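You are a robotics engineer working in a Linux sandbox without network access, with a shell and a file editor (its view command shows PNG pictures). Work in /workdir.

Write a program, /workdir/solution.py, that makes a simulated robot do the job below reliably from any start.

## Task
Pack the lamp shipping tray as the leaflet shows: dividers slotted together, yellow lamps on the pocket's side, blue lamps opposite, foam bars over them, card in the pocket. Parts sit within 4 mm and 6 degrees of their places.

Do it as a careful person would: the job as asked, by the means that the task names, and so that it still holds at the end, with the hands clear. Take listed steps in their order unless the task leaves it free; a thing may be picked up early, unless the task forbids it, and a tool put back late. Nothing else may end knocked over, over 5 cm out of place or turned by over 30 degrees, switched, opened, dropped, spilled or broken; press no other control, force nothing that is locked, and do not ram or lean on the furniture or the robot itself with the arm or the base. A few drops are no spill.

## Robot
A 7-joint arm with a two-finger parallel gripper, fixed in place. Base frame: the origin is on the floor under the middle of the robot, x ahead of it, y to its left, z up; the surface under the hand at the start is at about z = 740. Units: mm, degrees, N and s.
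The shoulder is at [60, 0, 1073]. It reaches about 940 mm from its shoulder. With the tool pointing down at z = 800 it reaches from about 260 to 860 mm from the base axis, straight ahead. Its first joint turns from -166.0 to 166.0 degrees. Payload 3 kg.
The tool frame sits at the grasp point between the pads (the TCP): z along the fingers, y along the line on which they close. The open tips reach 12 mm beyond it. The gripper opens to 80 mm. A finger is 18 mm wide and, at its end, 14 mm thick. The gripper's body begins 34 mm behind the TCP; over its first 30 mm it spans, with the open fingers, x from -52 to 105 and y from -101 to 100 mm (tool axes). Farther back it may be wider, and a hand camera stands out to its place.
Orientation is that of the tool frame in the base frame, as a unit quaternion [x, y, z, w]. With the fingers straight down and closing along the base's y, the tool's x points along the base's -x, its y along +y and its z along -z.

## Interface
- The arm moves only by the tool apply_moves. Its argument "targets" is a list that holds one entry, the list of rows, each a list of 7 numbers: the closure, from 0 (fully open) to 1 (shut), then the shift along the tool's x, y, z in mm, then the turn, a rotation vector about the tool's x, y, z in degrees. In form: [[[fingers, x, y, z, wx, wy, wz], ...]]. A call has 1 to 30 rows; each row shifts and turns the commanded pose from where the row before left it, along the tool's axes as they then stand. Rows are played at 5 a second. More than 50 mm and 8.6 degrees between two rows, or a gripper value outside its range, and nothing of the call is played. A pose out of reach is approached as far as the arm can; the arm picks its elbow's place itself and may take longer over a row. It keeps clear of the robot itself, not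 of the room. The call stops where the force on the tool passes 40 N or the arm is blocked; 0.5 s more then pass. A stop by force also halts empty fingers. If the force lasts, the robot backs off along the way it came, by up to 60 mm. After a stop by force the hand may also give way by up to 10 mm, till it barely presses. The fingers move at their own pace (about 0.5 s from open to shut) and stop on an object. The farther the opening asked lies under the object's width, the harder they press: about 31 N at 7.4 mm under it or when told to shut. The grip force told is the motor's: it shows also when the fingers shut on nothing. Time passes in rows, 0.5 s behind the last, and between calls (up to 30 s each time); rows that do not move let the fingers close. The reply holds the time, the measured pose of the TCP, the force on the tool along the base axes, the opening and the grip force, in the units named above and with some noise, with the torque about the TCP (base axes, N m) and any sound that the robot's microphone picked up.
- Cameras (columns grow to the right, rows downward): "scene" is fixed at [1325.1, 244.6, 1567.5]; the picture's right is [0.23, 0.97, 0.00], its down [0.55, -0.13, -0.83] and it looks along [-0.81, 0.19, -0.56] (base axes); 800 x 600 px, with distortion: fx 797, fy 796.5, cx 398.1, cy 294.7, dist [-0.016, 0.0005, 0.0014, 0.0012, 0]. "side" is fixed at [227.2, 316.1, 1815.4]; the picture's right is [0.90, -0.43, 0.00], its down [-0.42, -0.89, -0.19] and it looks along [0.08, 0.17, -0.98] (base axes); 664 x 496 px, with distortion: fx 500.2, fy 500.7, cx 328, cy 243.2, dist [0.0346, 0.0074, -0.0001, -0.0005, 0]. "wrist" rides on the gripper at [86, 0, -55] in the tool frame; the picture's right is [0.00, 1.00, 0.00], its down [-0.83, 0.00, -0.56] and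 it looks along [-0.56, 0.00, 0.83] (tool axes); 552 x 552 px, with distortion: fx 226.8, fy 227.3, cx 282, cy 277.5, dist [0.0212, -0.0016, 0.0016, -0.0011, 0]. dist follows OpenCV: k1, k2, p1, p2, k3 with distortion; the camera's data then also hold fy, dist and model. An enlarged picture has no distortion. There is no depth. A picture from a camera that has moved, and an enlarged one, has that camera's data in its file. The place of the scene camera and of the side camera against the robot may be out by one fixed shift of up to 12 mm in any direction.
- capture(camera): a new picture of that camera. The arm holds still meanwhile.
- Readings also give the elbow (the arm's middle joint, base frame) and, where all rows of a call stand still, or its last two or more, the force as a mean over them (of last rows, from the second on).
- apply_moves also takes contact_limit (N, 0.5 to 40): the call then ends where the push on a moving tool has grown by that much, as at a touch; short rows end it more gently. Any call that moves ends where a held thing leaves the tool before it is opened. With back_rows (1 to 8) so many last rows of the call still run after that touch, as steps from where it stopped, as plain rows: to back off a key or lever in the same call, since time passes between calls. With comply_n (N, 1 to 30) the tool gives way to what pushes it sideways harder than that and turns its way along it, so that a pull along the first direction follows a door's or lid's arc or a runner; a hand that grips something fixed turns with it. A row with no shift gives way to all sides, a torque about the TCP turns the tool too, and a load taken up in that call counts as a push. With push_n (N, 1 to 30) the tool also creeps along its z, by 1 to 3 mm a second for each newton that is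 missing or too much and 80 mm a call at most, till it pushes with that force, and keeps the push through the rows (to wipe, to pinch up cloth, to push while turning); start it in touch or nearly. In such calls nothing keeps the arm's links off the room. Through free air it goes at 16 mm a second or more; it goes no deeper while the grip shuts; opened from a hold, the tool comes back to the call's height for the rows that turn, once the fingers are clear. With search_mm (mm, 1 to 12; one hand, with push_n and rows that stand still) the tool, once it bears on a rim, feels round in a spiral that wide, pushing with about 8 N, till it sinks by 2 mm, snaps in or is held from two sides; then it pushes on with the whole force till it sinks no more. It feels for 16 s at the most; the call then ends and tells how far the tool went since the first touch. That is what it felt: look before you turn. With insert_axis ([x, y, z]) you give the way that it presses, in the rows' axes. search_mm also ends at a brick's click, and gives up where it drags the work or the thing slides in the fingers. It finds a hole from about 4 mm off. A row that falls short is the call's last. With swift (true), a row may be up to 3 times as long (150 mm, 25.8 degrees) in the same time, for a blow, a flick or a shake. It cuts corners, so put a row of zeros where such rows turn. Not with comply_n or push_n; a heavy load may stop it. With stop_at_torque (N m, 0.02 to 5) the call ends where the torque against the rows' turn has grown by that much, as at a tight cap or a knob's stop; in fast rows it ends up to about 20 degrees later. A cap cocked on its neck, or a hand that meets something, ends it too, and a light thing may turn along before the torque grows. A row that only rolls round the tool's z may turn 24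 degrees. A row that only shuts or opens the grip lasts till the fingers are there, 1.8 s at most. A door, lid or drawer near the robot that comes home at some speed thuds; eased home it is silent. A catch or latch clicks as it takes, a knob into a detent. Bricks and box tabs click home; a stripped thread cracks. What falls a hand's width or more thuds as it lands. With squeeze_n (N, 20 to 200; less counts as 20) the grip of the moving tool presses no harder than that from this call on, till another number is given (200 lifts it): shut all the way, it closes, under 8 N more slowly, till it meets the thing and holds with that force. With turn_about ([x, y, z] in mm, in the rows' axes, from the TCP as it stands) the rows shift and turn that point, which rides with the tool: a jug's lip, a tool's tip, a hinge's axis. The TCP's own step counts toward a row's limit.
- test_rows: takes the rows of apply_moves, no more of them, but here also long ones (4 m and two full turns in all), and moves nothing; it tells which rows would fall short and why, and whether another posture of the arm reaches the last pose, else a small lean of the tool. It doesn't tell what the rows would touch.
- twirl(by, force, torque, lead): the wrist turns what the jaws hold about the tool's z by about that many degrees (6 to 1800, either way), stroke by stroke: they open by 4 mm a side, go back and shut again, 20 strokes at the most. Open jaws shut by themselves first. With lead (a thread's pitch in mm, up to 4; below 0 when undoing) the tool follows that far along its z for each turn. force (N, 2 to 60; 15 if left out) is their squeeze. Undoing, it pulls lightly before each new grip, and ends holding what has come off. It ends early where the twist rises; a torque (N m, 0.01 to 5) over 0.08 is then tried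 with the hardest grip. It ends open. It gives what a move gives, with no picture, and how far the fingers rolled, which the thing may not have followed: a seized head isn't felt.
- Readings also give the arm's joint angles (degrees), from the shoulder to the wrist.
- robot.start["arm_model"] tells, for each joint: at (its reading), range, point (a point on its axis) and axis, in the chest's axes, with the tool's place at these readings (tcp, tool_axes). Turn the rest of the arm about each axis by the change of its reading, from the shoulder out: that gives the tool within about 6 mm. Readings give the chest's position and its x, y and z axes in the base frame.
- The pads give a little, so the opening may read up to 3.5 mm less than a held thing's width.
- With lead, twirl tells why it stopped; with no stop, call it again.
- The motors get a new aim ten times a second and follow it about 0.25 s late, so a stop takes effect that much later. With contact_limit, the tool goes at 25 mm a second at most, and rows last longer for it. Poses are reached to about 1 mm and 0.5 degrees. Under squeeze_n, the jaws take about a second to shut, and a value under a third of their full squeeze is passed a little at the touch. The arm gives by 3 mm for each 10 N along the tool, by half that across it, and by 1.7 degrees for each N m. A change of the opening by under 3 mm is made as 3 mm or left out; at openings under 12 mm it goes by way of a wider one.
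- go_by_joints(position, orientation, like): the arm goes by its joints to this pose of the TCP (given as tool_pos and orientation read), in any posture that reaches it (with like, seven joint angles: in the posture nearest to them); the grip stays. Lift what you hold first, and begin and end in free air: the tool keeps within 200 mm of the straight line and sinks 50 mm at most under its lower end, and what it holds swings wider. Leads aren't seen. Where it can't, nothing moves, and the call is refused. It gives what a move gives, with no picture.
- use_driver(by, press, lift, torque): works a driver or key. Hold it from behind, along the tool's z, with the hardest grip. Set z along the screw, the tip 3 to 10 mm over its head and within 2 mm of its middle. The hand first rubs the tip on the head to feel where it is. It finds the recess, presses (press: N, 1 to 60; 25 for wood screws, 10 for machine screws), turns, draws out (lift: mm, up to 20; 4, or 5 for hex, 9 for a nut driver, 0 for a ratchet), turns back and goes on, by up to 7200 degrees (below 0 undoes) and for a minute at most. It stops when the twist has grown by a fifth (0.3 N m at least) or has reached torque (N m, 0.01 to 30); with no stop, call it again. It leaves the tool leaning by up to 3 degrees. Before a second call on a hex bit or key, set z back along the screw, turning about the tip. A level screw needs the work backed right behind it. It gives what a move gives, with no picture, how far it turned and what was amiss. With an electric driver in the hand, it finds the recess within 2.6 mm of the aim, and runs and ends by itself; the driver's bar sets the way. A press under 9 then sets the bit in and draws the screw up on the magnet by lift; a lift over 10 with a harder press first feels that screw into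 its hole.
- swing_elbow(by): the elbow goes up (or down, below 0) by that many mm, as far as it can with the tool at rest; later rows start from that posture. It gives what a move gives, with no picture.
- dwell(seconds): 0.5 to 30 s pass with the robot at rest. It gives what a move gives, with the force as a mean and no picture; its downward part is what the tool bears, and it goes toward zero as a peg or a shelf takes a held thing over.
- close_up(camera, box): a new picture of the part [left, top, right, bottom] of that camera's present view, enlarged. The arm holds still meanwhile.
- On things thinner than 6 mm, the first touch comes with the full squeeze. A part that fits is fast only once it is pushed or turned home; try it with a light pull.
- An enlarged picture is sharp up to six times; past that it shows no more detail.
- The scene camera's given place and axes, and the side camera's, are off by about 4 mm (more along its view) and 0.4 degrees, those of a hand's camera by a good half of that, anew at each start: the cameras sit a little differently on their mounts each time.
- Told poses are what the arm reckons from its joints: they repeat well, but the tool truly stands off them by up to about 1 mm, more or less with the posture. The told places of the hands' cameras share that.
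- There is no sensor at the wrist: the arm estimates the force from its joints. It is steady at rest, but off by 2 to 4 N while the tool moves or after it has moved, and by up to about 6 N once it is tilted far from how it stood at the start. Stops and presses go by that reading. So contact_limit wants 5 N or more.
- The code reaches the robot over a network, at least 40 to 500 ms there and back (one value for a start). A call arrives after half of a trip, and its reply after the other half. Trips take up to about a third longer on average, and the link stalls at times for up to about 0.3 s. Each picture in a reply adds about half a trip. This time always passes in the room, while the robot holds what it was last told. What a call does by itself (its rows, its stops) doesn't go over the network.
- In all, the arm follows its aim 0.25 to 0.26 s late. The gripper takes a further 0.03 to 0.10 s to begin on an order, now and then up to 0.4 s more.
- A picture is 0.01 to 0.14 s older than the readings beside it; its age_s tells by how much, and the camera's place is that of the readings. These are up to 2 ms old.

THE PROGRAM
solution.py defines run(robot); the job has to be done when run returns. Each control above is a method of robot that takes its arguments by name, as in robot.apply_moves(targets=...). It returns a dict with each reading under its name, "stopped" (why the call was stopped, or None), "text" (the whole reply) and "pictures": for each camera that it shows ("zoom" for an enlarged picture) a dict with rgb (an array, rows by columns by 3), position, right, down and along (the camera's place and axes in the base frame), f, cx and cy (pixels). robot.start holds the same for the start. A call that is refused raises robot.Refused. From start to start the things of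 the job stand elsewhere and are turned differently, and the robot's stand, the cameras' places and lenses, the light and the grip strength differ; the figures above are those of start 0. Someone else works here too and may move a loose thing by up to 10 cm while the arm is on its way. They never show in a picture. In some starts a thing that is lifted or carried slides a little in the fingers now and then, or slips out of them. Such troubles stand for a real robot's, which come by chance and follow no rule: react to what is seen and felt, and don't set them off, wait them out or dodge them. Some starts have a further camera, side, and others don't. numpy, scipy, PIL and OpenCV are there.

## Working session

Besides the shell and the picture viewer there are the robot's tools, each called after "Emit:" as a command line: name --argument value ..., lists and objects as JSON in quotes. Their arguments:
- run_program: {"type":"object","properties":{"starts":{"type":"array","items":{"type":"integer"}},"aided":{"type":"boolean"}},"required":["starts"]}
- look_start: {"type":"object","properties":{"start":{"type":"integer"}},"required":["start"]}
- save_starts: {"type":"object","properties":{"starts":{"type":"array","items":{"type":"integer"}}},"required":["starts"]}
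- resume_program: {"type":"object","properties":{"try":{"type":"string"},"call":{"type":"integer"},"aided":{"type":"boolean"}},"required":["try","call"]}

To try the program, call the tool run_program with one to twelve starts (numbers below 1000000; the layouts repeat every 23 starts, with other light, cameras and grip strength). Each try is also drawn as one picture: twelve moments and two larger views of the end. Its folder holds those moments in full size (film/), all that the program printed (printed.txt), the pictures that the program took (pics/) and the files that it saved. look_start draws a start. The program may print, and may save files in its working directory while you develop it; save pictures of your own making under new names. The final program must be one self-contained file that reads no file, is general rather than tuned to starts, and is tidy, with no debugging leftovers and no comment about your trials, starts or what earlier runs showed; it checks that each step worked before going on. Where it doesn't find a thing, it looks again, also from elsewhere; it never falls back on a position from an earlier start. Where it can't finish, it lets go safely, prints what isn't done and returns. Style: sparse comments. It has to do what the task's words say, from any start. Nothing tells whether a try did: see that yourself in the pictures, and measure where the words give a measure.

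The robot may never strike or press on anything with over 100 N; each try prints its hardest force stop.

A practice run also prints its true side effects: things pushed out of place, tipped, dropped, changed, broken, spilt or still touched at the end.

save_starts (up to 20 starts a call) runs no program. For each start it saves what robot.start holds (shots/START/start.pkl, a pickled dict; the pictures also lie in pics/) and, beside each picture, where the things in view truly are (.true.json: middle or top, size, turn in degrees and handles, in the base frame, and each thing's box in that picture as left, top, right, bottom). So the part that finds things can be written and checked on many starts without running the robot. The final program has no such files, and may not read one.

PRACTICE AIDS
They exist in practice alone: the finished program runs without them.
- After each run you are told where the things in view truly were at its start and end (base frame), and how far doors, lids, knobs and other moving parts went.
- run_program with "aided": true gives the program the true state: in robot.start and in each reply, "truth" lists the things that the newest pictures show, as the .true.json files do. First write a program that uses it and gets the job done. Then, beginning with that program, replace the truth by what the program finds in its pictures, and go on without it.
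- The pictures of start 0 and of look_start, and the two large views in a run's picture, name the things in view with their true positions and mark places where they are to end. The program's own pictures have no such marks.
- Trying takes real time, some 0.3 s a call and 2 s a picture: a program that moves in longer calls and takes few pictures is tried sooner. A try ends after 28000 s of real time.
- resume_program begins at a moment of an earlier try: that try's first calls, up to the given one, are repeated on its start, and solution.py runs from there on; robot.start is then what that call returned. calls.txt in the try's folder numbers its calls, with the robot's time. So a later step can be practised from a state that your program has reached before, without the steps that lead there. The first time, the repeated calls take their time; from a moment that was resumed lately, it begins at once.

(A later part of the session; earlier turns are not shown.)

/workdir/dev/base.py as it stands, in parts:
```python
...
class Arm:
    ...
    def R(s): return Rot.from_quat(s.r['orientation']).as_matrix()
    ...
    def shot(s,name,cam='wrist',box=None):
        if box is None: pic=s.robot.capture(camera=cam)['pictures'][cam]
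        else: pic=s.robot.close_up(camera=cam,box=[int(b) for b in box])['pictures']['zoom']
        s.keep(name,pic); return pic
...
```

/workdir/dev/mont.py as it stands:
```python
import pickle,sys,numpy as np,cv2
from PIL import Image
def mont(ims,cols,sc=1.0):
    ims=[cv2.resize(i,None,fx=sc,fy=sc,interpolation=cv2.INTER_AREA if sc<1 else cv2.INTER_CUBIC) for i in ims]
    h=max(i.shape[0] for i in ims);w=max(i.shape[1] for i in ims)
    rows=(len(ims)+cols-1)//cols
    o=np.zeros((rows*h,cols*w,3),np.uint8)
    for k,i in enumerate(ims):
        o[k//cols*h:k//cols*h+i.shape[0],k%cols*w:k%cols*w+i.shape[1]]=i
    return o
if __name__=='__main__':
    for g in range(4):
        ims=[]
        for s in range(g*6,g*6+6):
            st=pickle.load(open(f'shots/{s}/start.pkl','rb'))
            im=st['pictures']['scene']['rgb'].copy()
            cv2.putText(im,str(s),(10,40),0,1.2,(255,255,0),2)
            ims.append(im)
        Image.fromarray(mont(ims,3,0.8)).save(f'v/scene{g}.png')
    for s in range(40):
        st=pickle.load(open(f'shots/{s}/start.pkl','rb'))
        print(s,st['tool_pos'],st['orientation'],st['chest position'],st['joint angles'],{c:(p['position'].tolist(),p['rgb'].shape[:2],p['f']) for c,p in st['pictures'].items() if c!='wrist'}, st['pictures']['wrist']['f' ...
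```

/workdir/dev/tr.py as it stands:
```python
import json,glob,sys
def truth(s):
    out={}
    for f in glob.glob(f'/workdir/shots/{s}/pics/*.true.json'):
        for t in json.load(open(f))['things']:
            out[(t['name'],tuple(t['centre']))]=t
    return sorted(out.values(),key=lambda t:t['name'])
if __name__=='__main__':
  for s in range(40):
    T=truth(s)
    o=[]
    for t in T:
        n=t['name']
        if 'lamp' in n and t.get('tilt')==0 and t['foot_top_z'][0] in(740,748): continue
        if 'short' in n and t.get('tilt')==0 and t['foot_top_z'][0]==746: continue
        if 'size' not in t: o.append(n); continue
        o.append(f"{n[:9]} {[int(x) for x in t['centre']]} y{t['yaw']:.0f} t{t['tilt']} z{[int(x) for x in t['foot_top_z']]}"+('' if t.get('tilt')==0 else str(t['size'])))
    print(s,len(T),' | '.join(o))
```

Emit:
run_program --starts '[0]'

```text
start 0: the program ran to its end; ended at 59 s after 49 calls; force stops 0; side effects: none; picture: runs/004_start0/film.png
truly, at the start (base frame, mm): long divider middle [669.0, 552.0, 765.0], turned 88.0 degrees; short divider middle [532.0, 570.0, 771.0], turned 90.0 degrees; short divider middle [565.0, 570.0, 771.0], turned 90.0 degrees; short divider middle [598.0, 570.0, 771.0], turned 90.0 degrees; green batch card middle [499.0, 570.0, 783.0], turned 90.0 degrees; yellow stick lamp middle [148.0, 733.0, 797.0], turned -103.0 degrees; yellow stick lamp middle [-9.0, 763.0, 797.0], turned -6.0 degrees; yellow stick lamp middle [129.0, 386.0, 797.0], turned 116.0 degrees; yellow stick lamp middle [81.0, 758.0, 797.0], turned 162.0 degrees; pink foam bar middle [291.0, 392.0, 749.0], turned 175.0 degrees; blue stick lamp middle [-35.0, 566.0, 797.0], turned 39.0 degrees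; blue stick lamp middle [-19.0, 675.0, 797.0], turned 0.0 degrees; blue stick lamp middle [52.0, 601.0, 805.0], turned 0.0 degrees; blue stick lamp middle [-34.0, 439.0, 797.0], turned -53.0 degrees; pink foam bar middle [341.0, 483.0, 749.0], turned -1.0 degrees; yellow lead middle [-115.0, 518.0, 743.0]
truly, at the end (base frame, mm): long divider middle [669.0, 552.0, 765.0], turned 88.0 degrees; short divider middle [532.0, 570.0, 771.0], turned 90.0 degrees; short divider middle [565.0, 570.0, 771.0], turned 90.0 degrees; short divider middle [598.0, 570.0, 771.0], turned 90.0 degrees; green batch card middle [499.0, 570.0, 783.0], turned 90.0 degrees; yellow stick lamp middle [148.0, 733.0, 797.0], turned -103.0 degrees; yellow stick lamp middle [-9.0, 763.0, 797.0], turned -6.0 degrees; yellow stick lamp middle [129.0, 386.0, 797.0], turned 116.0 degrees; yellow stick lamp middle [81.0, 758.0, 797.0], turned 162.0 degrees; pink foam bar middle [291.0, 392.0, 749.0], turned 175.0 degrees; blue stick lamp middle [-35.0, 566.0, 797.0], turned 39.0 degrees; blue stick lamp middle [-19.0, 675.0, 797.0], turned 0.0 degrees; blue stick lamp middle [52.0, 601.0, 805.0], turned 0.0 degrees; blue stick lamp middle [-34.0, 439.0, 797.0], turned -53.0 degrees; pink foam bar middle [341.0, 483.0, 749.0], turned -1.0 degrees; lamp shipping tray middle [320.0, 616.0, 775.0], turned 0.0 degrees
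, 27.7, 16.4, 91.8, -8.6, 62.0, 69.0] F [1.1, -1.8, 0.8] t 10.1
go [ 320.  570. 1000.] err [-0.2 -0.1 -0.5] [-0.08 -0.24 -0.16] j [11.8, 32.6, 62.4, 104.6, -32.5, 63.2, -184.2] F [-0.7, -1.6, 0.8] t 18.9
go [ 280.  610. 1000.] err [ 0.  -0.3  0. ] [ 0.23 -0.11  0.23] j [30.8, 28.3, 45.7, 100.0, -22.6, 61.2, -95.7] F [0.9, -1.7, 0.7] t 22.5
go [ 390.7  539.3 1000. ] err [0.39 1.11 0.2 ] [-0.02  0.26 -0.08] j [48.1, 18.8, 11.4, 104.5, -4.1, 57.1, 106.0] F [-0.1, 0.6, 1.4] t 29.6
go [277.6 567.6 980. ] err [-0.47 -1.27 -1.3 ] [-0.06 -0.15 -0.18] j [44.5, 17.1, 26.0, 112.1, -9.3, 52.6, 30.0] F [0.0, -1.2, 1.8] t 33.2
20.332590579986572
go [560. 570. 960.] err [-0.5  0.8  1.1] [ 0.23 -0.23 -0.11] j [41.9, 46.1, 10.9, 66.2, -8.8, 68.5, 52.6] F [-0.8, -1.0, 1.8] t 36.6
go [560. 570. 960.] err [-0.5 -0.4  0.1] [-0.24 -0.08 -0.16] j [33.0, 48.1, 24.9, 66.2, -19.4, 69.6, -33.0] F [0.3, -0.8, 1.5] t 40.2
go [700. 570. 920.] err [-71.4  -2.   19.8] [ 0.12 -0.   45.39] j [38.3, 71.1, 25.3, 26.2, -23.8, 84.9, -85.4] F [-1.3, -0.9, 2.3] t 43.7
go [330. 480. 960.] err [ 1.  -1.5 -0.1] [ 0.08 -0.24  0.16] j [26.8, 10.1, 34.1, 125.5, -7.8, 46.2, -24.0] F [1.6, -2.1, 0.0] t 47.3
go [280. 520. 930.] err [-0.8  0.  -0.1] [-0.08  0.41 -0.32] j [33.2, 16.5, 34.7, 122.8, -13.4, 44.7, -13.8] F [0.3, -0.6, 1.4] t 48.9
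go [129. 440. 930.] err [ 0.5 -0.2  0.2] [-0.16 -0.32 -0.16] j [37.3, -5.6, 44.3, 147.1, 6.7, 36.9, -14.1] F [-0.1, -2.1, 1.5] t 51.1
go [ 300.  640. 1000.] err [ 0.3 -0.1 -0.4] [-0.24  0.08  0.16] j [41.4, 31.9, 34.6, 90.2, -19.3, 64.2, -9.4] F [-1.4, -0.3, 1.8] t 53.8
time_s: 56.2
tool_pos: [300.2, 639.4, 999.1]
orientation: [-0.706, 0.708, 0.001, -0.001]
wrist_force: [0.4, -1.9, 1.8]
mean force: [0.34, -1.91, 1.83]
moment: [0.03, 0.05, 0.01]
grip_width: 0.0
grip_force: 22.2
joint angles: [41.4, 31.8, 34.6, 90.5, -19.3, 63.8, -9.3]
elbow: [196.9, 183.0, 1305.9]
joints allow a turn about the tool's z of: [140.0, -220.0]
chest position: [0.1, -0.1, 1072.9]
chest axes: [[1.0, 0.0, 0.0], [0.0, 1.0, 0.0], [0.0, 0.0, 1.0]]
time_s: 58.4
tool_pos: [300.3, 639.4, 999.4]
orientation: [-0.706, 0.708, 0.001, -0.001]
wrist_force: [0.3, -1.9, 1.8]
mean force: [0.35, -1.91, 1.81]
moment: [0.03, 0.05, 0.0]
grip_width: 40.0
grip_force: 0.0
joint angles: [41.4, 31.8, 34.6, 90.5, -19.3, 63.8, -9.3]
elbow: [196.9, 183.0, 1305.9]
joints allow a turn about the tool's z of: [140.0, -220.0]
chest position: [0.1, -0.1, 1072.9]
chest axes: [[1.0, 0.0, 0.0], [0.0, 1.0, 0.0], [0.0, 0.0, 1.0]]
```

```bash
cd /workdir; ls runs/004_start0 runs/004_start0/* | head -120 | tr '\n' ' '; head -3 runs/004_start0/printed.txt; cat > dev/util.py <<'E'
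import pickle,numpy as np,cv2,sys
from PIL import Image
sys.path.insert(0,'/workdir/dev')
from mont import mont
def load(f):
    d=pickle.load(open(f,'rb'))
    if 'png' in d: d['rgb']=cv2.imdecode(np.frombuffer(d['png'],np.uint8),1)[...,::-1].copy()
    return d
def show(ims,name,cols=3,sc=1.0):
    Image.fromarray(mont(ims,cols,sc)).save(f'/workdir/v/{name}.png')
E
python3 -c "
import sys; sys.path.insert(0,'dev')
from util import *
D='runs/004_start0/'
show([load(D+f'{n}.pkl')['rgb'] for n in ['w0','z0','z1','z2','z3','z4']],'a')
show([load(D+f'{n}.pkl')['rgb'] for n in ['sz0','sz1','sz2','bz0','bz1','lz0']],'b')
show([load(D+f'{n}.pkl')['rgb'] for n in ['fz0','gz0','gz1']],'c')
"
```

```text
runs/004_start0/b0.pkl runs/004_start0/b1.pkl runs/004_start0/bz0.pkl runs/004_start0/bz1.pkl runs/004_start0/calls.txt runs/004_start0/f0.pkl runs/004_start0/film.png runs/004_start0/fz0.pkl runs/004_start0/g0.pkl runs/004_start0/gz0.pkl runs/004_start0/gz1.pkl runs/004_start0/l0.pkl runs/004_start0/lz0.pkl runs/004_start0/printed.txt runs/004_start0/s0.pkl runs/004_start0/s1.pkl runs/004_start0/s2.pkl runs/004_start0/sc.pkl runs/004_start0/solution.py runs/004_start0/sz0.pkl runs/004_start0/sz1.pkl runs/004_start0/sz2.pkl runs/004_start0/w0.pkl runs/004_start0/w1.pkl runs/004_start0/w2.pkl runs/004_start0/w3.pkl runs/004_start0/w4.pkl runs/004_start0/w5.pkl runs/004_start0/w6.pkl runs/004_start0/z0.pkl runs/004_start0/z1.pkl runs/004_start0/z2.pkl runs/004_start0/z3.pkl runs/004_start0/z4.pkl runs/004_start0/z5.pkl runs/004_start0/z6.pkl  runs/004_start0: b0.pkl b1.pkl bz0.pkl bz1.pkl calls.txt f0.pkl film film.png fz0.pkl g0.pkl gz0.pkl gz1.pkl l0.pkl lz0.pkl pics printed.txt s0.pkl s1.pkl s2.pkl sc.pkl solution.py sz0.pkl sz1.pkl sz2.pkl w0.pkl w1.pkl w2.pkl w3.pkl w4.pkl w5.pkl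 w6.pkl z0.pkl z1.pkl z2.pkl z3.pkl z4.pkl z5.pkl z6.pkl  runs/004_start0/film: 00_0s.png 01_6s.png 02_17s.png 03_23s.png 04_30s.png 05_37s.png 06_37s.png 07_44s.png 08_49s.png 09_54s.png 10_59s.png 11_59s.png  runs/004_start0/pics: 000_scene.json 000_scene.png 000_side.json 000_side.png 000_wrist.json 000_wrist.png 002_wrist.json 002_wrist.png 003_zoom.json 003_zoom.png 006_wrist.json 006_wrist.png 007_zoom.json 007_zoom.png 009_wrist.json 009_wrist.png 010_zoom.json 010_zoom.png 014_wrist.json 014_wrist.png 015_zoom.json 015_zoom.png 018_wrist.json 018_wrist.png 019_zoom.json 019_zoom.png 022_wrist.json 022_wrist.png go [ 320.  610. 1050.] err [-0.8  0.1  0.3] [ 0.24 -0.08 -0.  ] j [38.4, 24.5, 34.1, 92.8, -14.8, 67.1, -14.1] F [-0.3, 0.1, -0.4] t 3.9
go [320. 650. 960.] err [0.5 0.3 0.7] [-0.32  0.   -0.  ] j [43.8, 37.0, 30.9, 87.2, -20.1, 61.6, -10.7] F [0.3, -0.7, 1.4] t 6.5
go [ 360.  610. 1000.] err [ 0.   0.1 -0.5] [ 0.11 -0.    0.11] j [50.2, 27.7, 16.4, 91.8, -8.6, 62.0, 69.0] F [1.1, -1.8, 0.8] t 10.1
```

View /workdir/v/a.png

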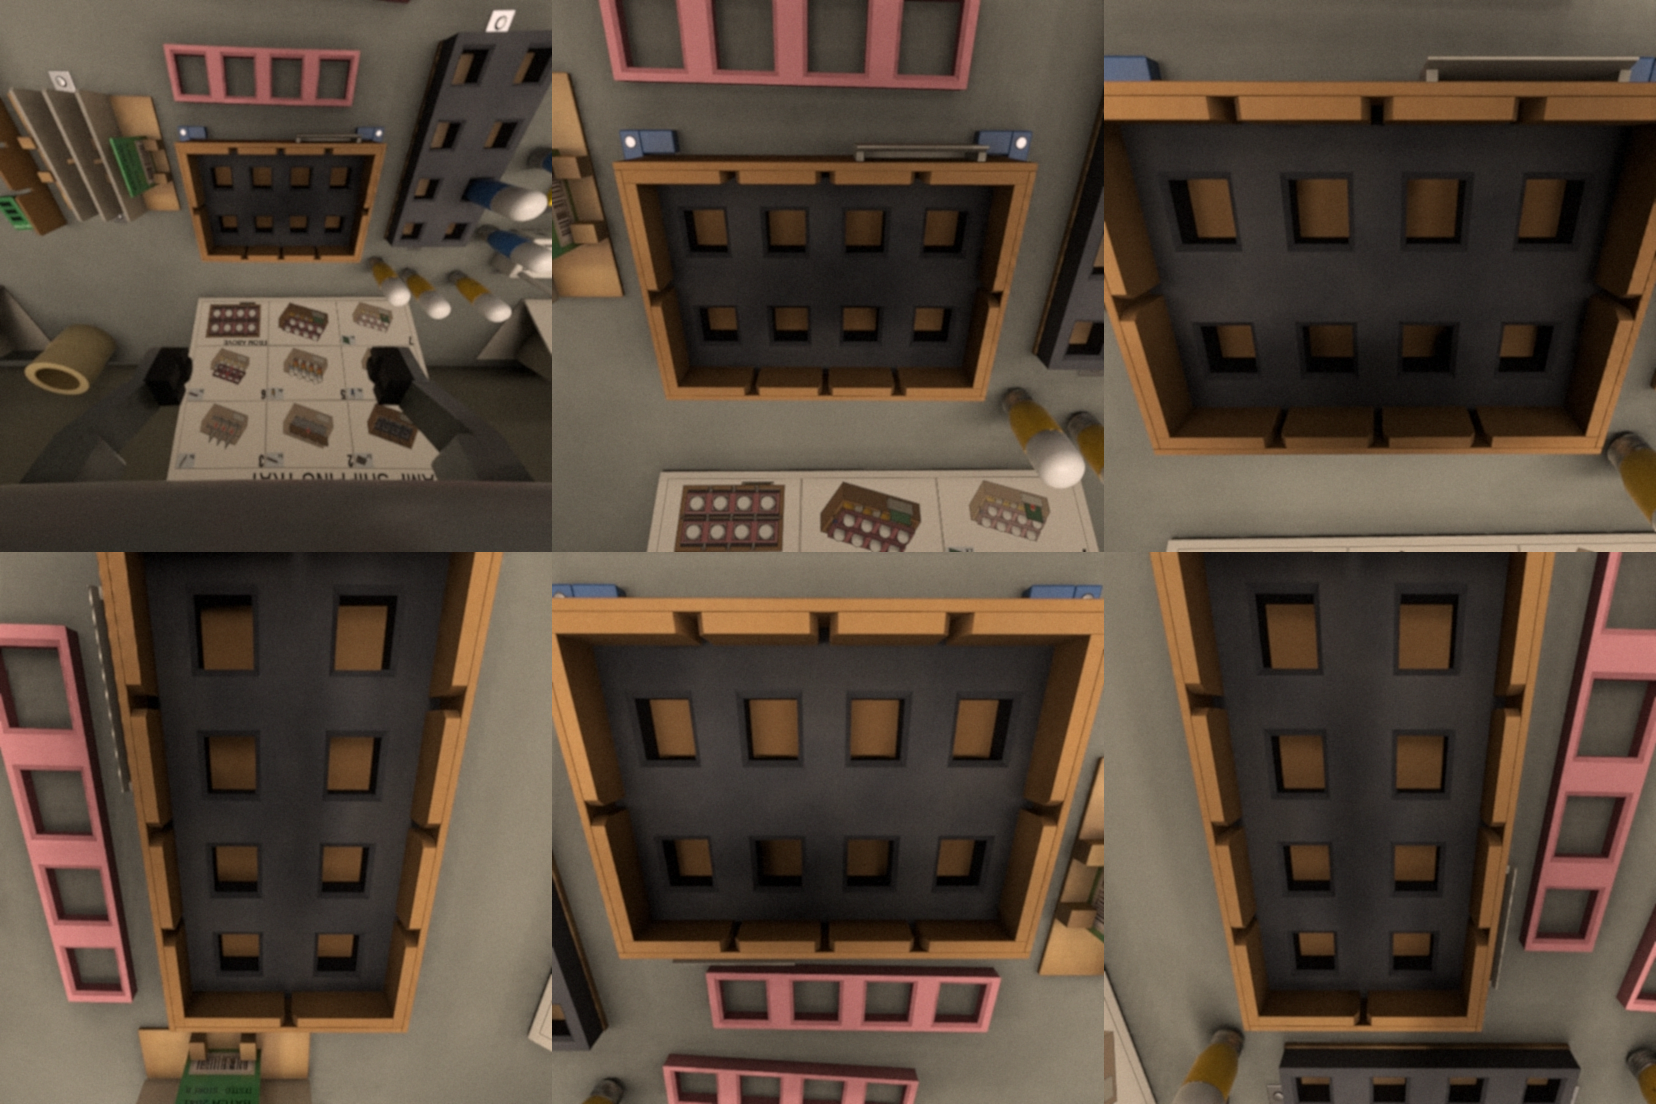

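View /workdir/v/b.png

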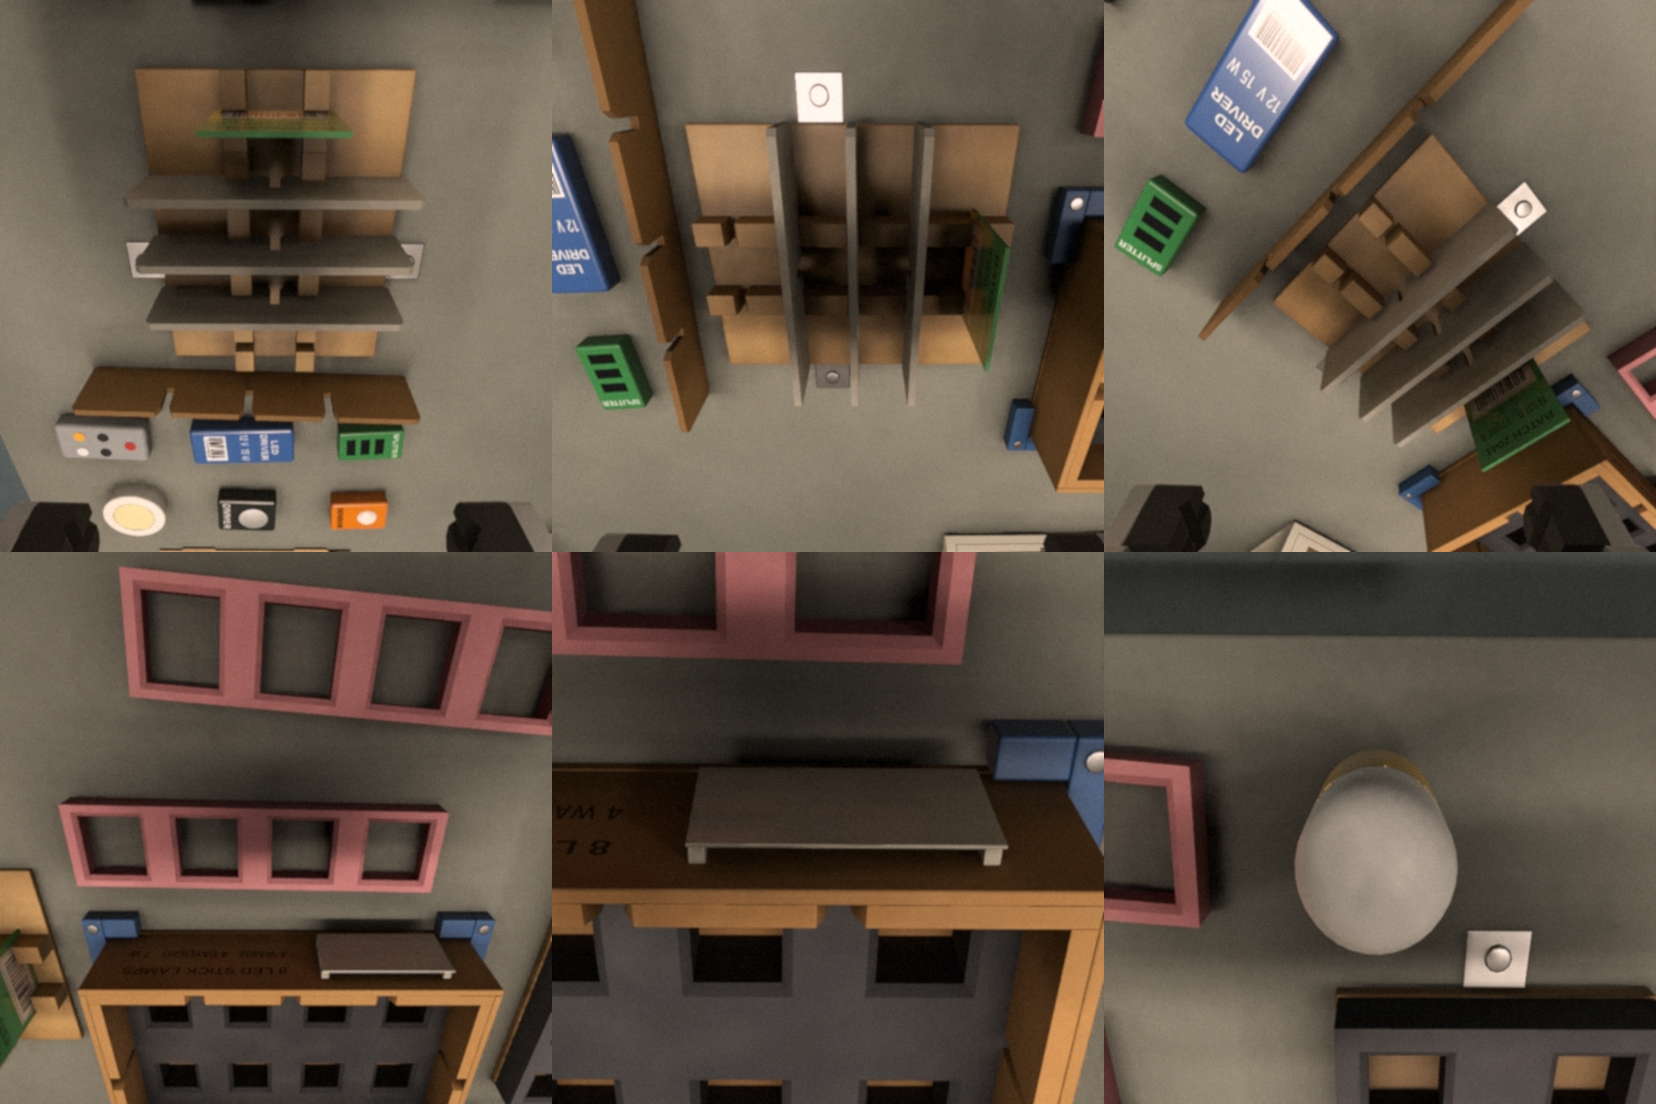

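View /workdir/v/c.png

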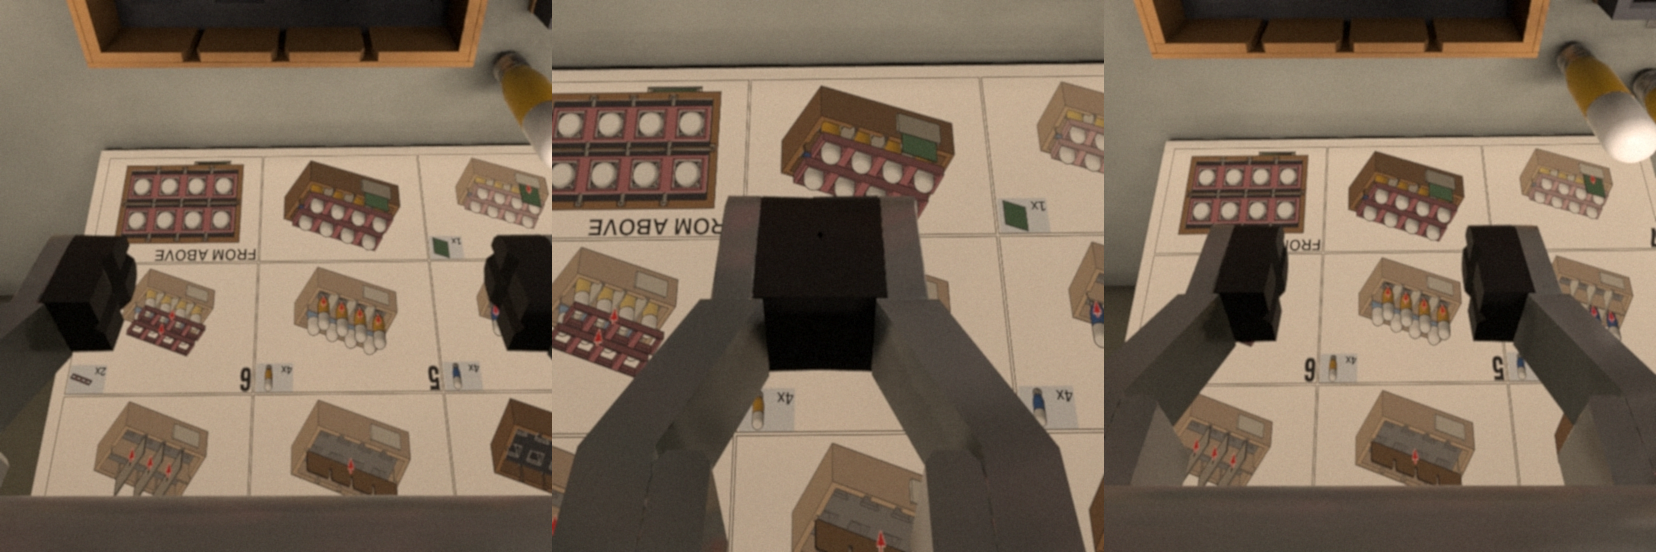

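```bash
cd /workdir; cat >> dev/util.py <<'E'
from scipy.spatial.transform import Rotation as Rot
class Cam0:
    def __init__(s,d,fix=np.zeros(6)):
        s.rgb=d['rgb']; R=np.array([d['right'],d['down'],d['along']],float)
        u,_,vt=np.linalg.svd(R); R=u@vt
        s.p=np.array(d['position'],float)+R.T@fix[:3]
        s.R=Rot.from_rotvec(fix[3:],degrees=True).as_matrix().T@R
        s.f=d['f']; s.fy=d.get('fy',d['f']); s.cx=d['cx']; s.cy=d['cy']; s.dist=np.array(d.get('dist',[0]*5),float)
    def project(s,P):
        q=(np.asarray(P,float)-s.p)@s.R.T
        x,y=q[...,0]/q[...,2],q[...,1]/q[...,2]
        k1,k2,p1,p2,k3=s.dist; r=x*x+y*y; g=1+r*(k1+r*(k2+r*k3))
        return np.stack([s.cx+s.f*(x*g+2*p1*x*y+p2*(r+2*x*x)), s.cy+s.fy*(y*g+p1*(r+2*y*y)+2*p2*x*y)],-1)
    def plane(s,O,ex,ey,xr,yr,res):
        xs=np.arange(xr[0],xr[1],res); ys=np.arange(yr[1],yr[0],-res)
        P=np.array(O,float)+xs[None,:,None]*np.array(ex,float)+ys[:,None,None]*np.array(ey,float)
        uv=s.project(P).astype(np.float32)
        return cv2.remap(s.rgb,uv[...,0],uv[...,1],cv2.INTER_CUBIC)
def grid(im,xr,yr,res,step=10):
    im=im.copy()
    for x in np.arange(np.ceil(xr[0]/step)*step,xr[1],step):
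        u=int(round((x-xr[0])/res)); cv2.line(im,(u,0),(u,8),(0,255,255),1); cv2.putText(im,f'{x:.0f}',(u-10,20),0,.35,(0,255,255),1)
        for y in np.arange(np.ceil(yr[0]/step)*step,yr[1],step):
            v=int(round((yr[1]-y)/res)); cv2.circle(im,(u,v),1,(0,255,255),-1)
    for y in np.arange(np.ceil(yr[0]/step)*step,yr[1],step):
        v=int(round((yr[1]-y)/res)); cv2.putText(im,f'{y:.0f}',(2,v+4),0,.35,(0,255,255),1)
    return im
E
python3 -c "
import sys; sys.path.insert(0,'dev')
from util import *
D='runs/004_start0/'
xr,yr=(-135,135),(-100,90)
ims=[]
for n,z in [('z0',810),('z3',810)]:
    c=Cam0(load(D+n+'.pkl')); ims.append(grid(c.plane([320,616,z],[1,0,0],[0,1,0],xr,yr,.3),xr,yr,.3))
show(ims,'a',2)
"
```

```text
(no output)
```

View /workdir/v/a.png

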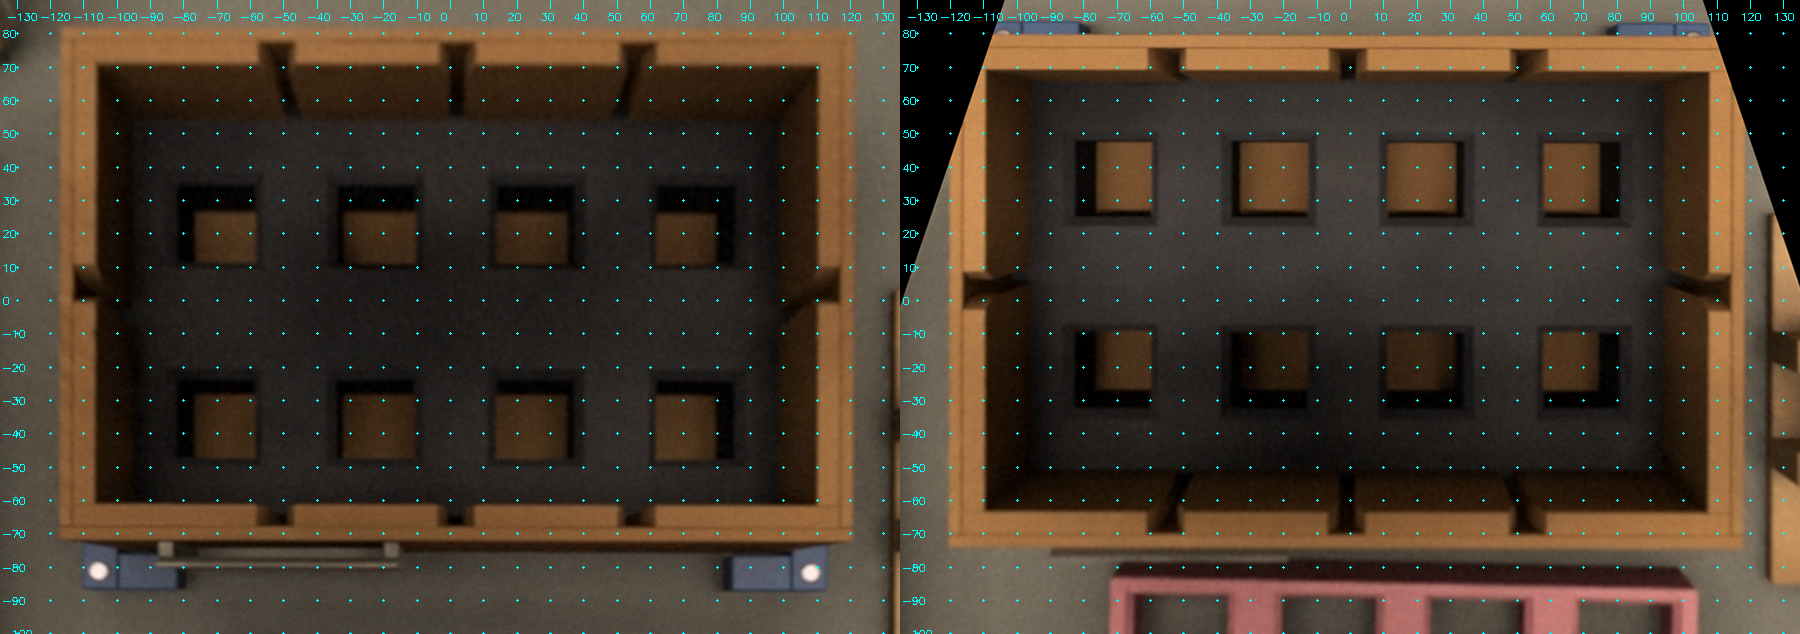

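```bash
cd /workdir; cat > dev/lay.py <<'E'
from util import *
from tr import truth
ims=[]
for s in range(23):
    st=pickle.load(open(f'/workdir/shots/{s}/start.pkl','rb'))
    T=truth(s); card=[t for t in T if 'card' in t['name']][0]
    a=np.radians(card['yaw']-90); ex=np.array([np.cos(a),np.sin(a),0]); ey=np.array([-np.sin(a),np.cos(a),0])
    O=np.array(card['centre']); O[2]=740
    O=O-179*ex+50*ey
    c=Cam0(st['pictures']['side'])
    xr,yr=(-480,520),(-330,270)
    im=c.plane(O+[0,0,0],ex,ey,xr,yr,2.0)
    sh=np.array([60,0,740])-O
    rr=[(round(float(np.hypot(t['centre'][0]-60,t['centre'][1]))),t['name'][:6]) for t in T if 'size' in t and 'remote' not in t['name']]
    print(s,'shoulder in table frame',round(sh@ex),round(sh@ey),'yaw',card['yaw']-90,sorted(rr)[-3:],sorted(rr)[0])
    for t in T:
        if 'lamp' in t['name']:
            d=np.array(t['centre'])-O; cv2.circle(im,(int((d@ex-xr[0])/2),int((yr[1]-d@ey)/2)),8,(255,255,0) if 'yel' in t['name'] else (0,128,255),1)
    cv2.putText(im,str(s),(5,25),0,.8,(255,255,0),2)
    ims.append(im)
show(ims[:12],'a',3,1.15); show(ims[12:],'b',3,1.15)
E
cd dev; python3 lay.py
```

```text
0 shoulder in table frame -260 -620 yaw 0.0 [(766, 'yellow'), (784, 'short '), (822, 'long d')] (392, 'yellow')
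1 shoulder in table frame 22 -578 yaw -45.0 [(727, 'yellow'), (738, 'yellow'), (842, 'blue s')] (370, 'pink f')
2 shoulder in table frame 122 -578 yaw -45.0 [(717, 'blue s'), (765, 'blue s'), (847, 'blue s')] (422, 'pink f')
3 shoulder in table frame 80 -660 yaw -90.0 [(742, 'blue s'), (854, 'yellow'), (884, 'yellow')] (480, 'pink f')
4 shoulder in table frame -27 -678 yaw -45.0 [(839, 'yellow'), (882, 'yellow'), (891, 'blue s')] (461, 'pink f')
5 shoulder in table frame 122 -578 yaw -45.0 [(772, 'yellow'), (784, 'blue s'), (898, 'blue s')] (360, 'yellow')
6 shoulder in table frame -260 -620 yaw 0.0 [(784, 'short '), (803, 'blue s'), (807, 'long d')] (389, 'blue s')
7 shoulder in table frame 22 -727 yaw -45.0 [(795, 'yellow'), (867, 'blue s'), (868, 'yellow')] (506, 'pink f')
8 shoulder in table frame -78 -677 yaw -45.0 [(801, 'yellow'), (809, 'yellow'), (879, 'blue s')] (455, 'pink f')
9 shoulder in table frame -27 -678 yaw -45.0 [(817, 'yellow'), (819, 'yellow'), (832, 'yellow')] (463, 'pink f')
10 shoulder in table frame 23 -677 yaw -45.0 [(807, 'blue s'), (820, 'yellow'), (855, 'yellow')] (449, 'pink f')
11 shoulder in table frame 30 -710 yaw -90.0 [(816, 'blue s'), (854, 'yellow'), (887, 'blue s')] (498, 'pink f')
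12 shoulder in table frame 122 -578 yaw -45.0 [(769, 'blue s'), (815, 'yellow'), (844, 'yellow')] (377, 'pink f')
13 shoulder in table frame 22 -578 yaw -45.0 [(660, 'yellow'), (807, 'yellow'), (831, 'yellow')] (351, 'pink f')
14 shoulder in table frame 30 -660 yaw -90.0 [(764, 'blue s'), (767, 'blue s'), (809, 'yellow')] (441, 'pink f')
15 shoulder in table frame 22 -578 yaw -45.0 [(685, 'blue s'), (743, 'yellow'), (858, 'blue s')] (364, 'pink f')
16 shoulder in table frame 22 -578 yaw -45.0 [(721, 'yellow'), (783, 'yellow'), (805, 'blue s')] (375, 'pink f')
17 shoulder in table frame 30 -660 yaw -90.0 [(796, 'blue s'), (811, 'yellow'), (859, 'yellow')] (449, 'pink f')
18 shoulder in table frame 72 -677 yaw -45.0 [(792, 'blue s'), (830, 'blue s'), (888, 'yellow')] (476, 'pink f')
19 shoulder in table frame 23 -677 yaw -45.0 [(818, 'blue s'), (819, 'blue s'), (896, 'yellow')] (452, 'pink f')
20 shoulder in table frame 72 -677 yaw -45.0 [(829, 'blue s'), (879, 'yellow'), (887, 'blue s')] (465, 'pink f')
21 shoulder in table frame -78 -677 yaw -45.0 [(739, 'long d'), (784, 'yellow'), (897, 'blue s')] (483, 'yellow')
22 shoulder in table frame -127 -628 yaw -45.0 [(718, 'blue s'), (726, 'long d'), (753, 'yellow')] (429, 'pink f')
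```

View /workdir/v/a.png

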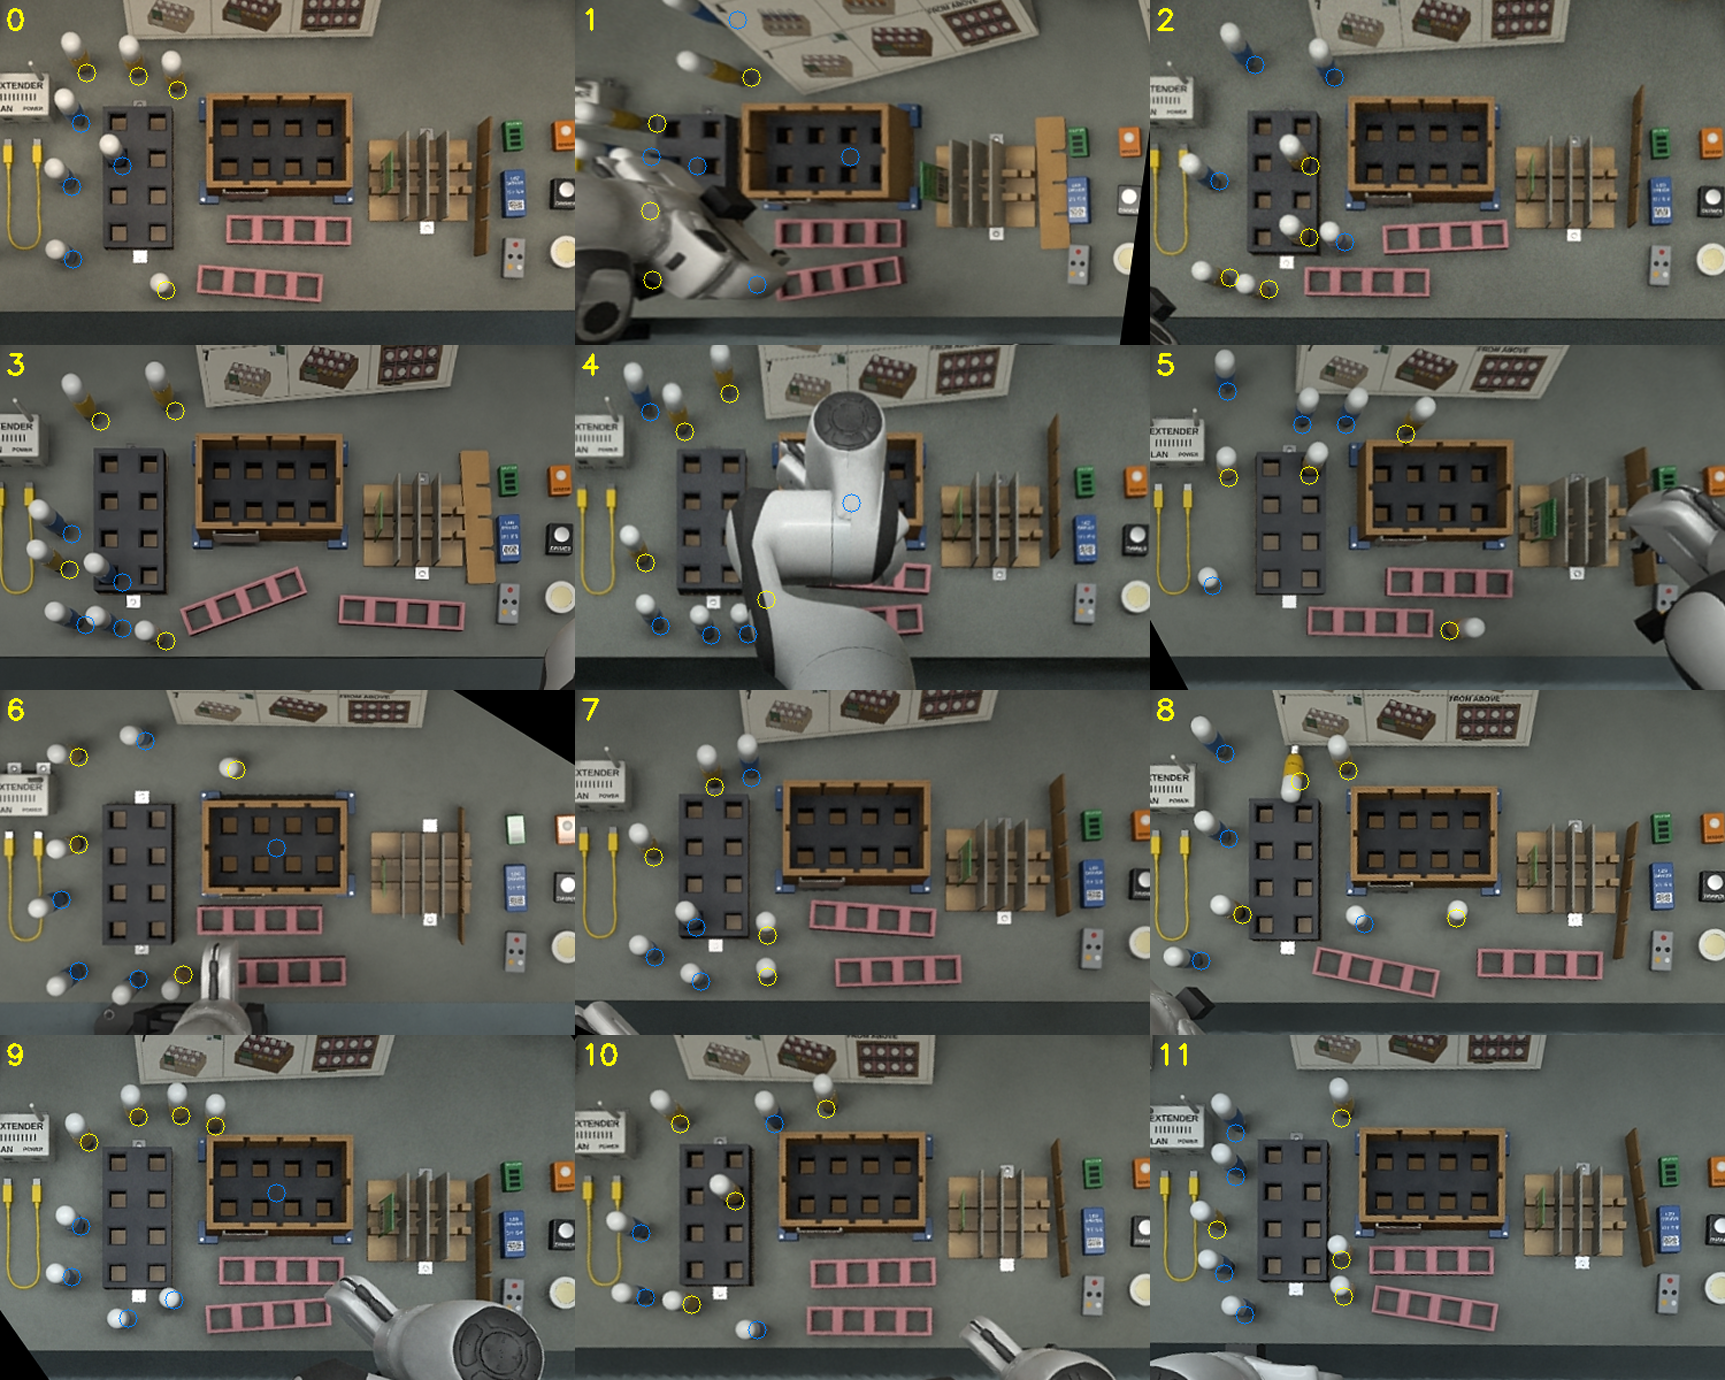

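```bash
cd /workdir; cat > dev/fit0.py <<'E'
from util import *
from scipy.optimize import least_squares
def hits(cam,img,P,T,N,reach):
    uv=cam.project(P); t=cam.project(P+.5*T)-uv; t/=np.linalg.norm(t,axis=1,keepdims=True)
    n=np.stack([-t[:,1],t[:,0]],1); n*=np.sign(np.sum(n*(cam.project(P+.5*N)-uv),1))[:,None]
    s=np.arange(-reach-2,reach+2.01,.5)
    q=(uv[:,None,None]+s[None,:,None,None]*n[:,None,None]+np.arange(-2,3)[None,None,:,None]*t[:,None,None]).astype(np.float32)
    pr=cv2.remap(img,q[...,0].reshape(len(P),-1),q[...,1].reshape(len(P),-1),cv2.INTER_LINEAR,borderMode=cv2.BORDER_REPLICATE).reshape(len(P),len(s),5).mean(2)
    g=pr[:,:-4]-pr[:,4:]; s=s[2:-2]
    k=np.clip(np.argmax(g[:,1:-1],1)+1,1,len(s)-2); i=np.arange(len(P))
    a,b,c=g[i,k-1],g[i,k],g[i,k+1]
    d=s[k]+.5*np.clip(.5*(a-c)/np.minimum(a-2*b+c,-1e-6),-1,1)
    h,w=img.shape[:2]
    ok=(uv[:,0]>reach+4)&(uv[:,0]<w-reach-4)&(uv[:,1]>reach+4)&(uv[:,1]<h-reach-4)&(b>8)
    return uv+d[:,None]*n,n,ok
def seg(a,b,N,step=3):
    a,b=np.array(a,float),np.array(b,float); L=np.linalg.norm(b-a); n=max(1,int(L/step))
    P=a+(b-a)*((np.arange(n)+.5)/n)[:,None]
    return np.hstack([P,np.tile((b-a)/L,(n,1)),np.tile(N,(n,1))])
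def tray(d):
    ox,oy,ix,iy,g=d; E=[]
    for s in(-1,1):
        E+=[seg([-115,s*oy,0],[115,s*oy,0],[0,s,0]),seg([s*ox,-73,0],[s*ox,73,0],[s,0,0])]
        for x in(-81,-27,27,81): E.append(seg([x-19,s*iy,0],[x+19,s*iy,0],[0,-s,0]))
        for y in(-35,35): E.append(seg([s*ix,y-26,0],[s*ix,y+26,0],[-s,0,0]))
        for x in(-54,0,54):
            for t in(-1,1): E.append(seg([x+t*g,s*67,0],[x+t*g,s*72,0],[-t,0,0],2))
        for t in(-1,1): E.append(seg([s*109,t*g,0],[s*114,t*g,0],[0,-t,0],2))
    return np.vstack(E)
if __name__=='__main__':
    D='/workdir/runs/004_start0/'
    names=['z0','z1','z2','z3','z4','z5','z6','bz0']
    ds=[load(D+n+'.pkl') for n in names]
    fs=[d['rgb'][...,0].astype(np.float32)-d['rgb'][...,2] for d in ds]
    x=np.array([320,620,810,0, 0,0,0,0,0,0, 119,77,108,66,5.5],float)
    def model(x):
        E=tray(x[10:]); R=Rot.from_euler('z',x[3],degrees=True).as_matrix()
        return E[:,:3]@R.T+x[:3],E[:,3:6]@R.T,E[:,6:]@R.T
    for reach in(8,4,3,2):
        H=[hits(Cam0(d,x[4:10]),f,*model(x),reach) for d,f in zip(ds,fs)]
        def res(x,sep=False):
            P=model(x)[0]
            r=[np.sum((Cam0(d,x[4:10]).project(P[ok])-h[ok])*n[ok],1) for d,(h,n,ok) in zip(ds,H)]
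            return r if sep else np.concatenate(r+[[(x[2]-810)*10]])
        x=least_squares(res,x,loss='cauchy',f_scale=.5).x
        print(x.round(2),[round(float(np.median(abs(r))),2) for r in res(x,True)])
    np.save('/workdir/dev/fix0.npy',x[4:10])
E
cd dev; python3 fit0.py
```

```text
[ 3.2040e+02  6.1964e+02  8.1000e+02 -7.0000e-02  1.4100e+00 -1.4500e+00
  1.0100e+00  1.0000e-02  4.0000e-02 -7.0000e-02  1.1844e+02  7.6400e+01
  1.0769e+02  6.5750e+01  5.4800e+00] [0.15, 0.23, 0.2, 0.15, 0.17, 0.12, 0.19, 0.26]
[ 3.2040e+02  6.1964e+02  8.1000e+02 -7.0000e-02  1.4300e+00 -1.4300e+00
  9.8000e-01  1.0000e-02  4.0000e-02 -7.0000e-02  1.1845e+02  7.6400e+01
  1.0771e+02  6.5750e+01  5.4800e+00] [0.15, 0.24, 0.2, 0.15, 0.17, 0.12, 0.19, 0.3]
[ 3.2040e+02  6.1964e+02  8.1000e+02 -7.0000e-02  1.4300e+00 -1.4300e+00
  9.9000e-01  1.0000e-02  4.0000e-02 -7.0000e-02  1.1844e+02  7.6400e+01
  1.0771e+02  6.5750e+01  5.4700e+00] [0.15, 0.24, 0.19, 0.16, 0.17, 0.12, 0.19, 0.3]
[ 3.2040e+02  6.1964e+02  8.1000e+02 -7.0000e-02  1.4300e+00 -1.4200e+00
  9.9000e-01  1.0000e-02  4.0000e-02 -7.0000e-02  1.1845e+02  7.6400e+01
  1.0771e+02  6.5750e+01  5.4700e+00] [0.15, 0.25, 0.2, 0.16, 0.17, 0.13, 0.19, 0.3]
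```

```bash
cd /workdir/dev; sed -i 's/(x\[2\]-810)\*10/(x[2]-810)*0.01/' fit0.py; sed -i 's/^from scipy.optimize/np.set_printoptions(suppress=True,linewidth=200)\nfrom scipy.optimize/' fit0.py; python3 fit0.py | tail -1; python3 -c "
from util import *
D='/workdir/runs/004_start0/'
fix=np.load('fix0.npy')
C=lambda n:Cam0(load(D+n+'.pkl'),fix)
O=np.array([320.4,619.65,0])
ims=[]
xr,yr=(-110,-5),(-95,-60)
for n in ['bz1','z1']:
  for z in (800,805):
    ims.append(grid(C(n).plane(O+[0,0,z],[1,0,0],[0,1,0],xr,yr,.12),xr,yr,.12,5))
xr,yr=(-110,-5),(0,75)
for n in ['bz1','bz0']:
    ims.append(grid(C(n).plane(O+[0,-83,740],[1,0,0],[0,0,1],xr,yr,.12),xr,yr,.12,5))
o=np.vstack([np.hstack(ims[0:2]),np.hstack(ims[2:4]),np.hstack(ims[4:6])])
show([o],'a',1)
"
```

```text
[320.4  619.64 813.43  -0.07   1.46   0.51  -1.86   0.01   0.03  -0.08 118.45  76.41 107.72  65.76   5.48] [0.15, 0.25, 0.21, 0.16, 0.16, 0.12, 0.18, 0.3]
```

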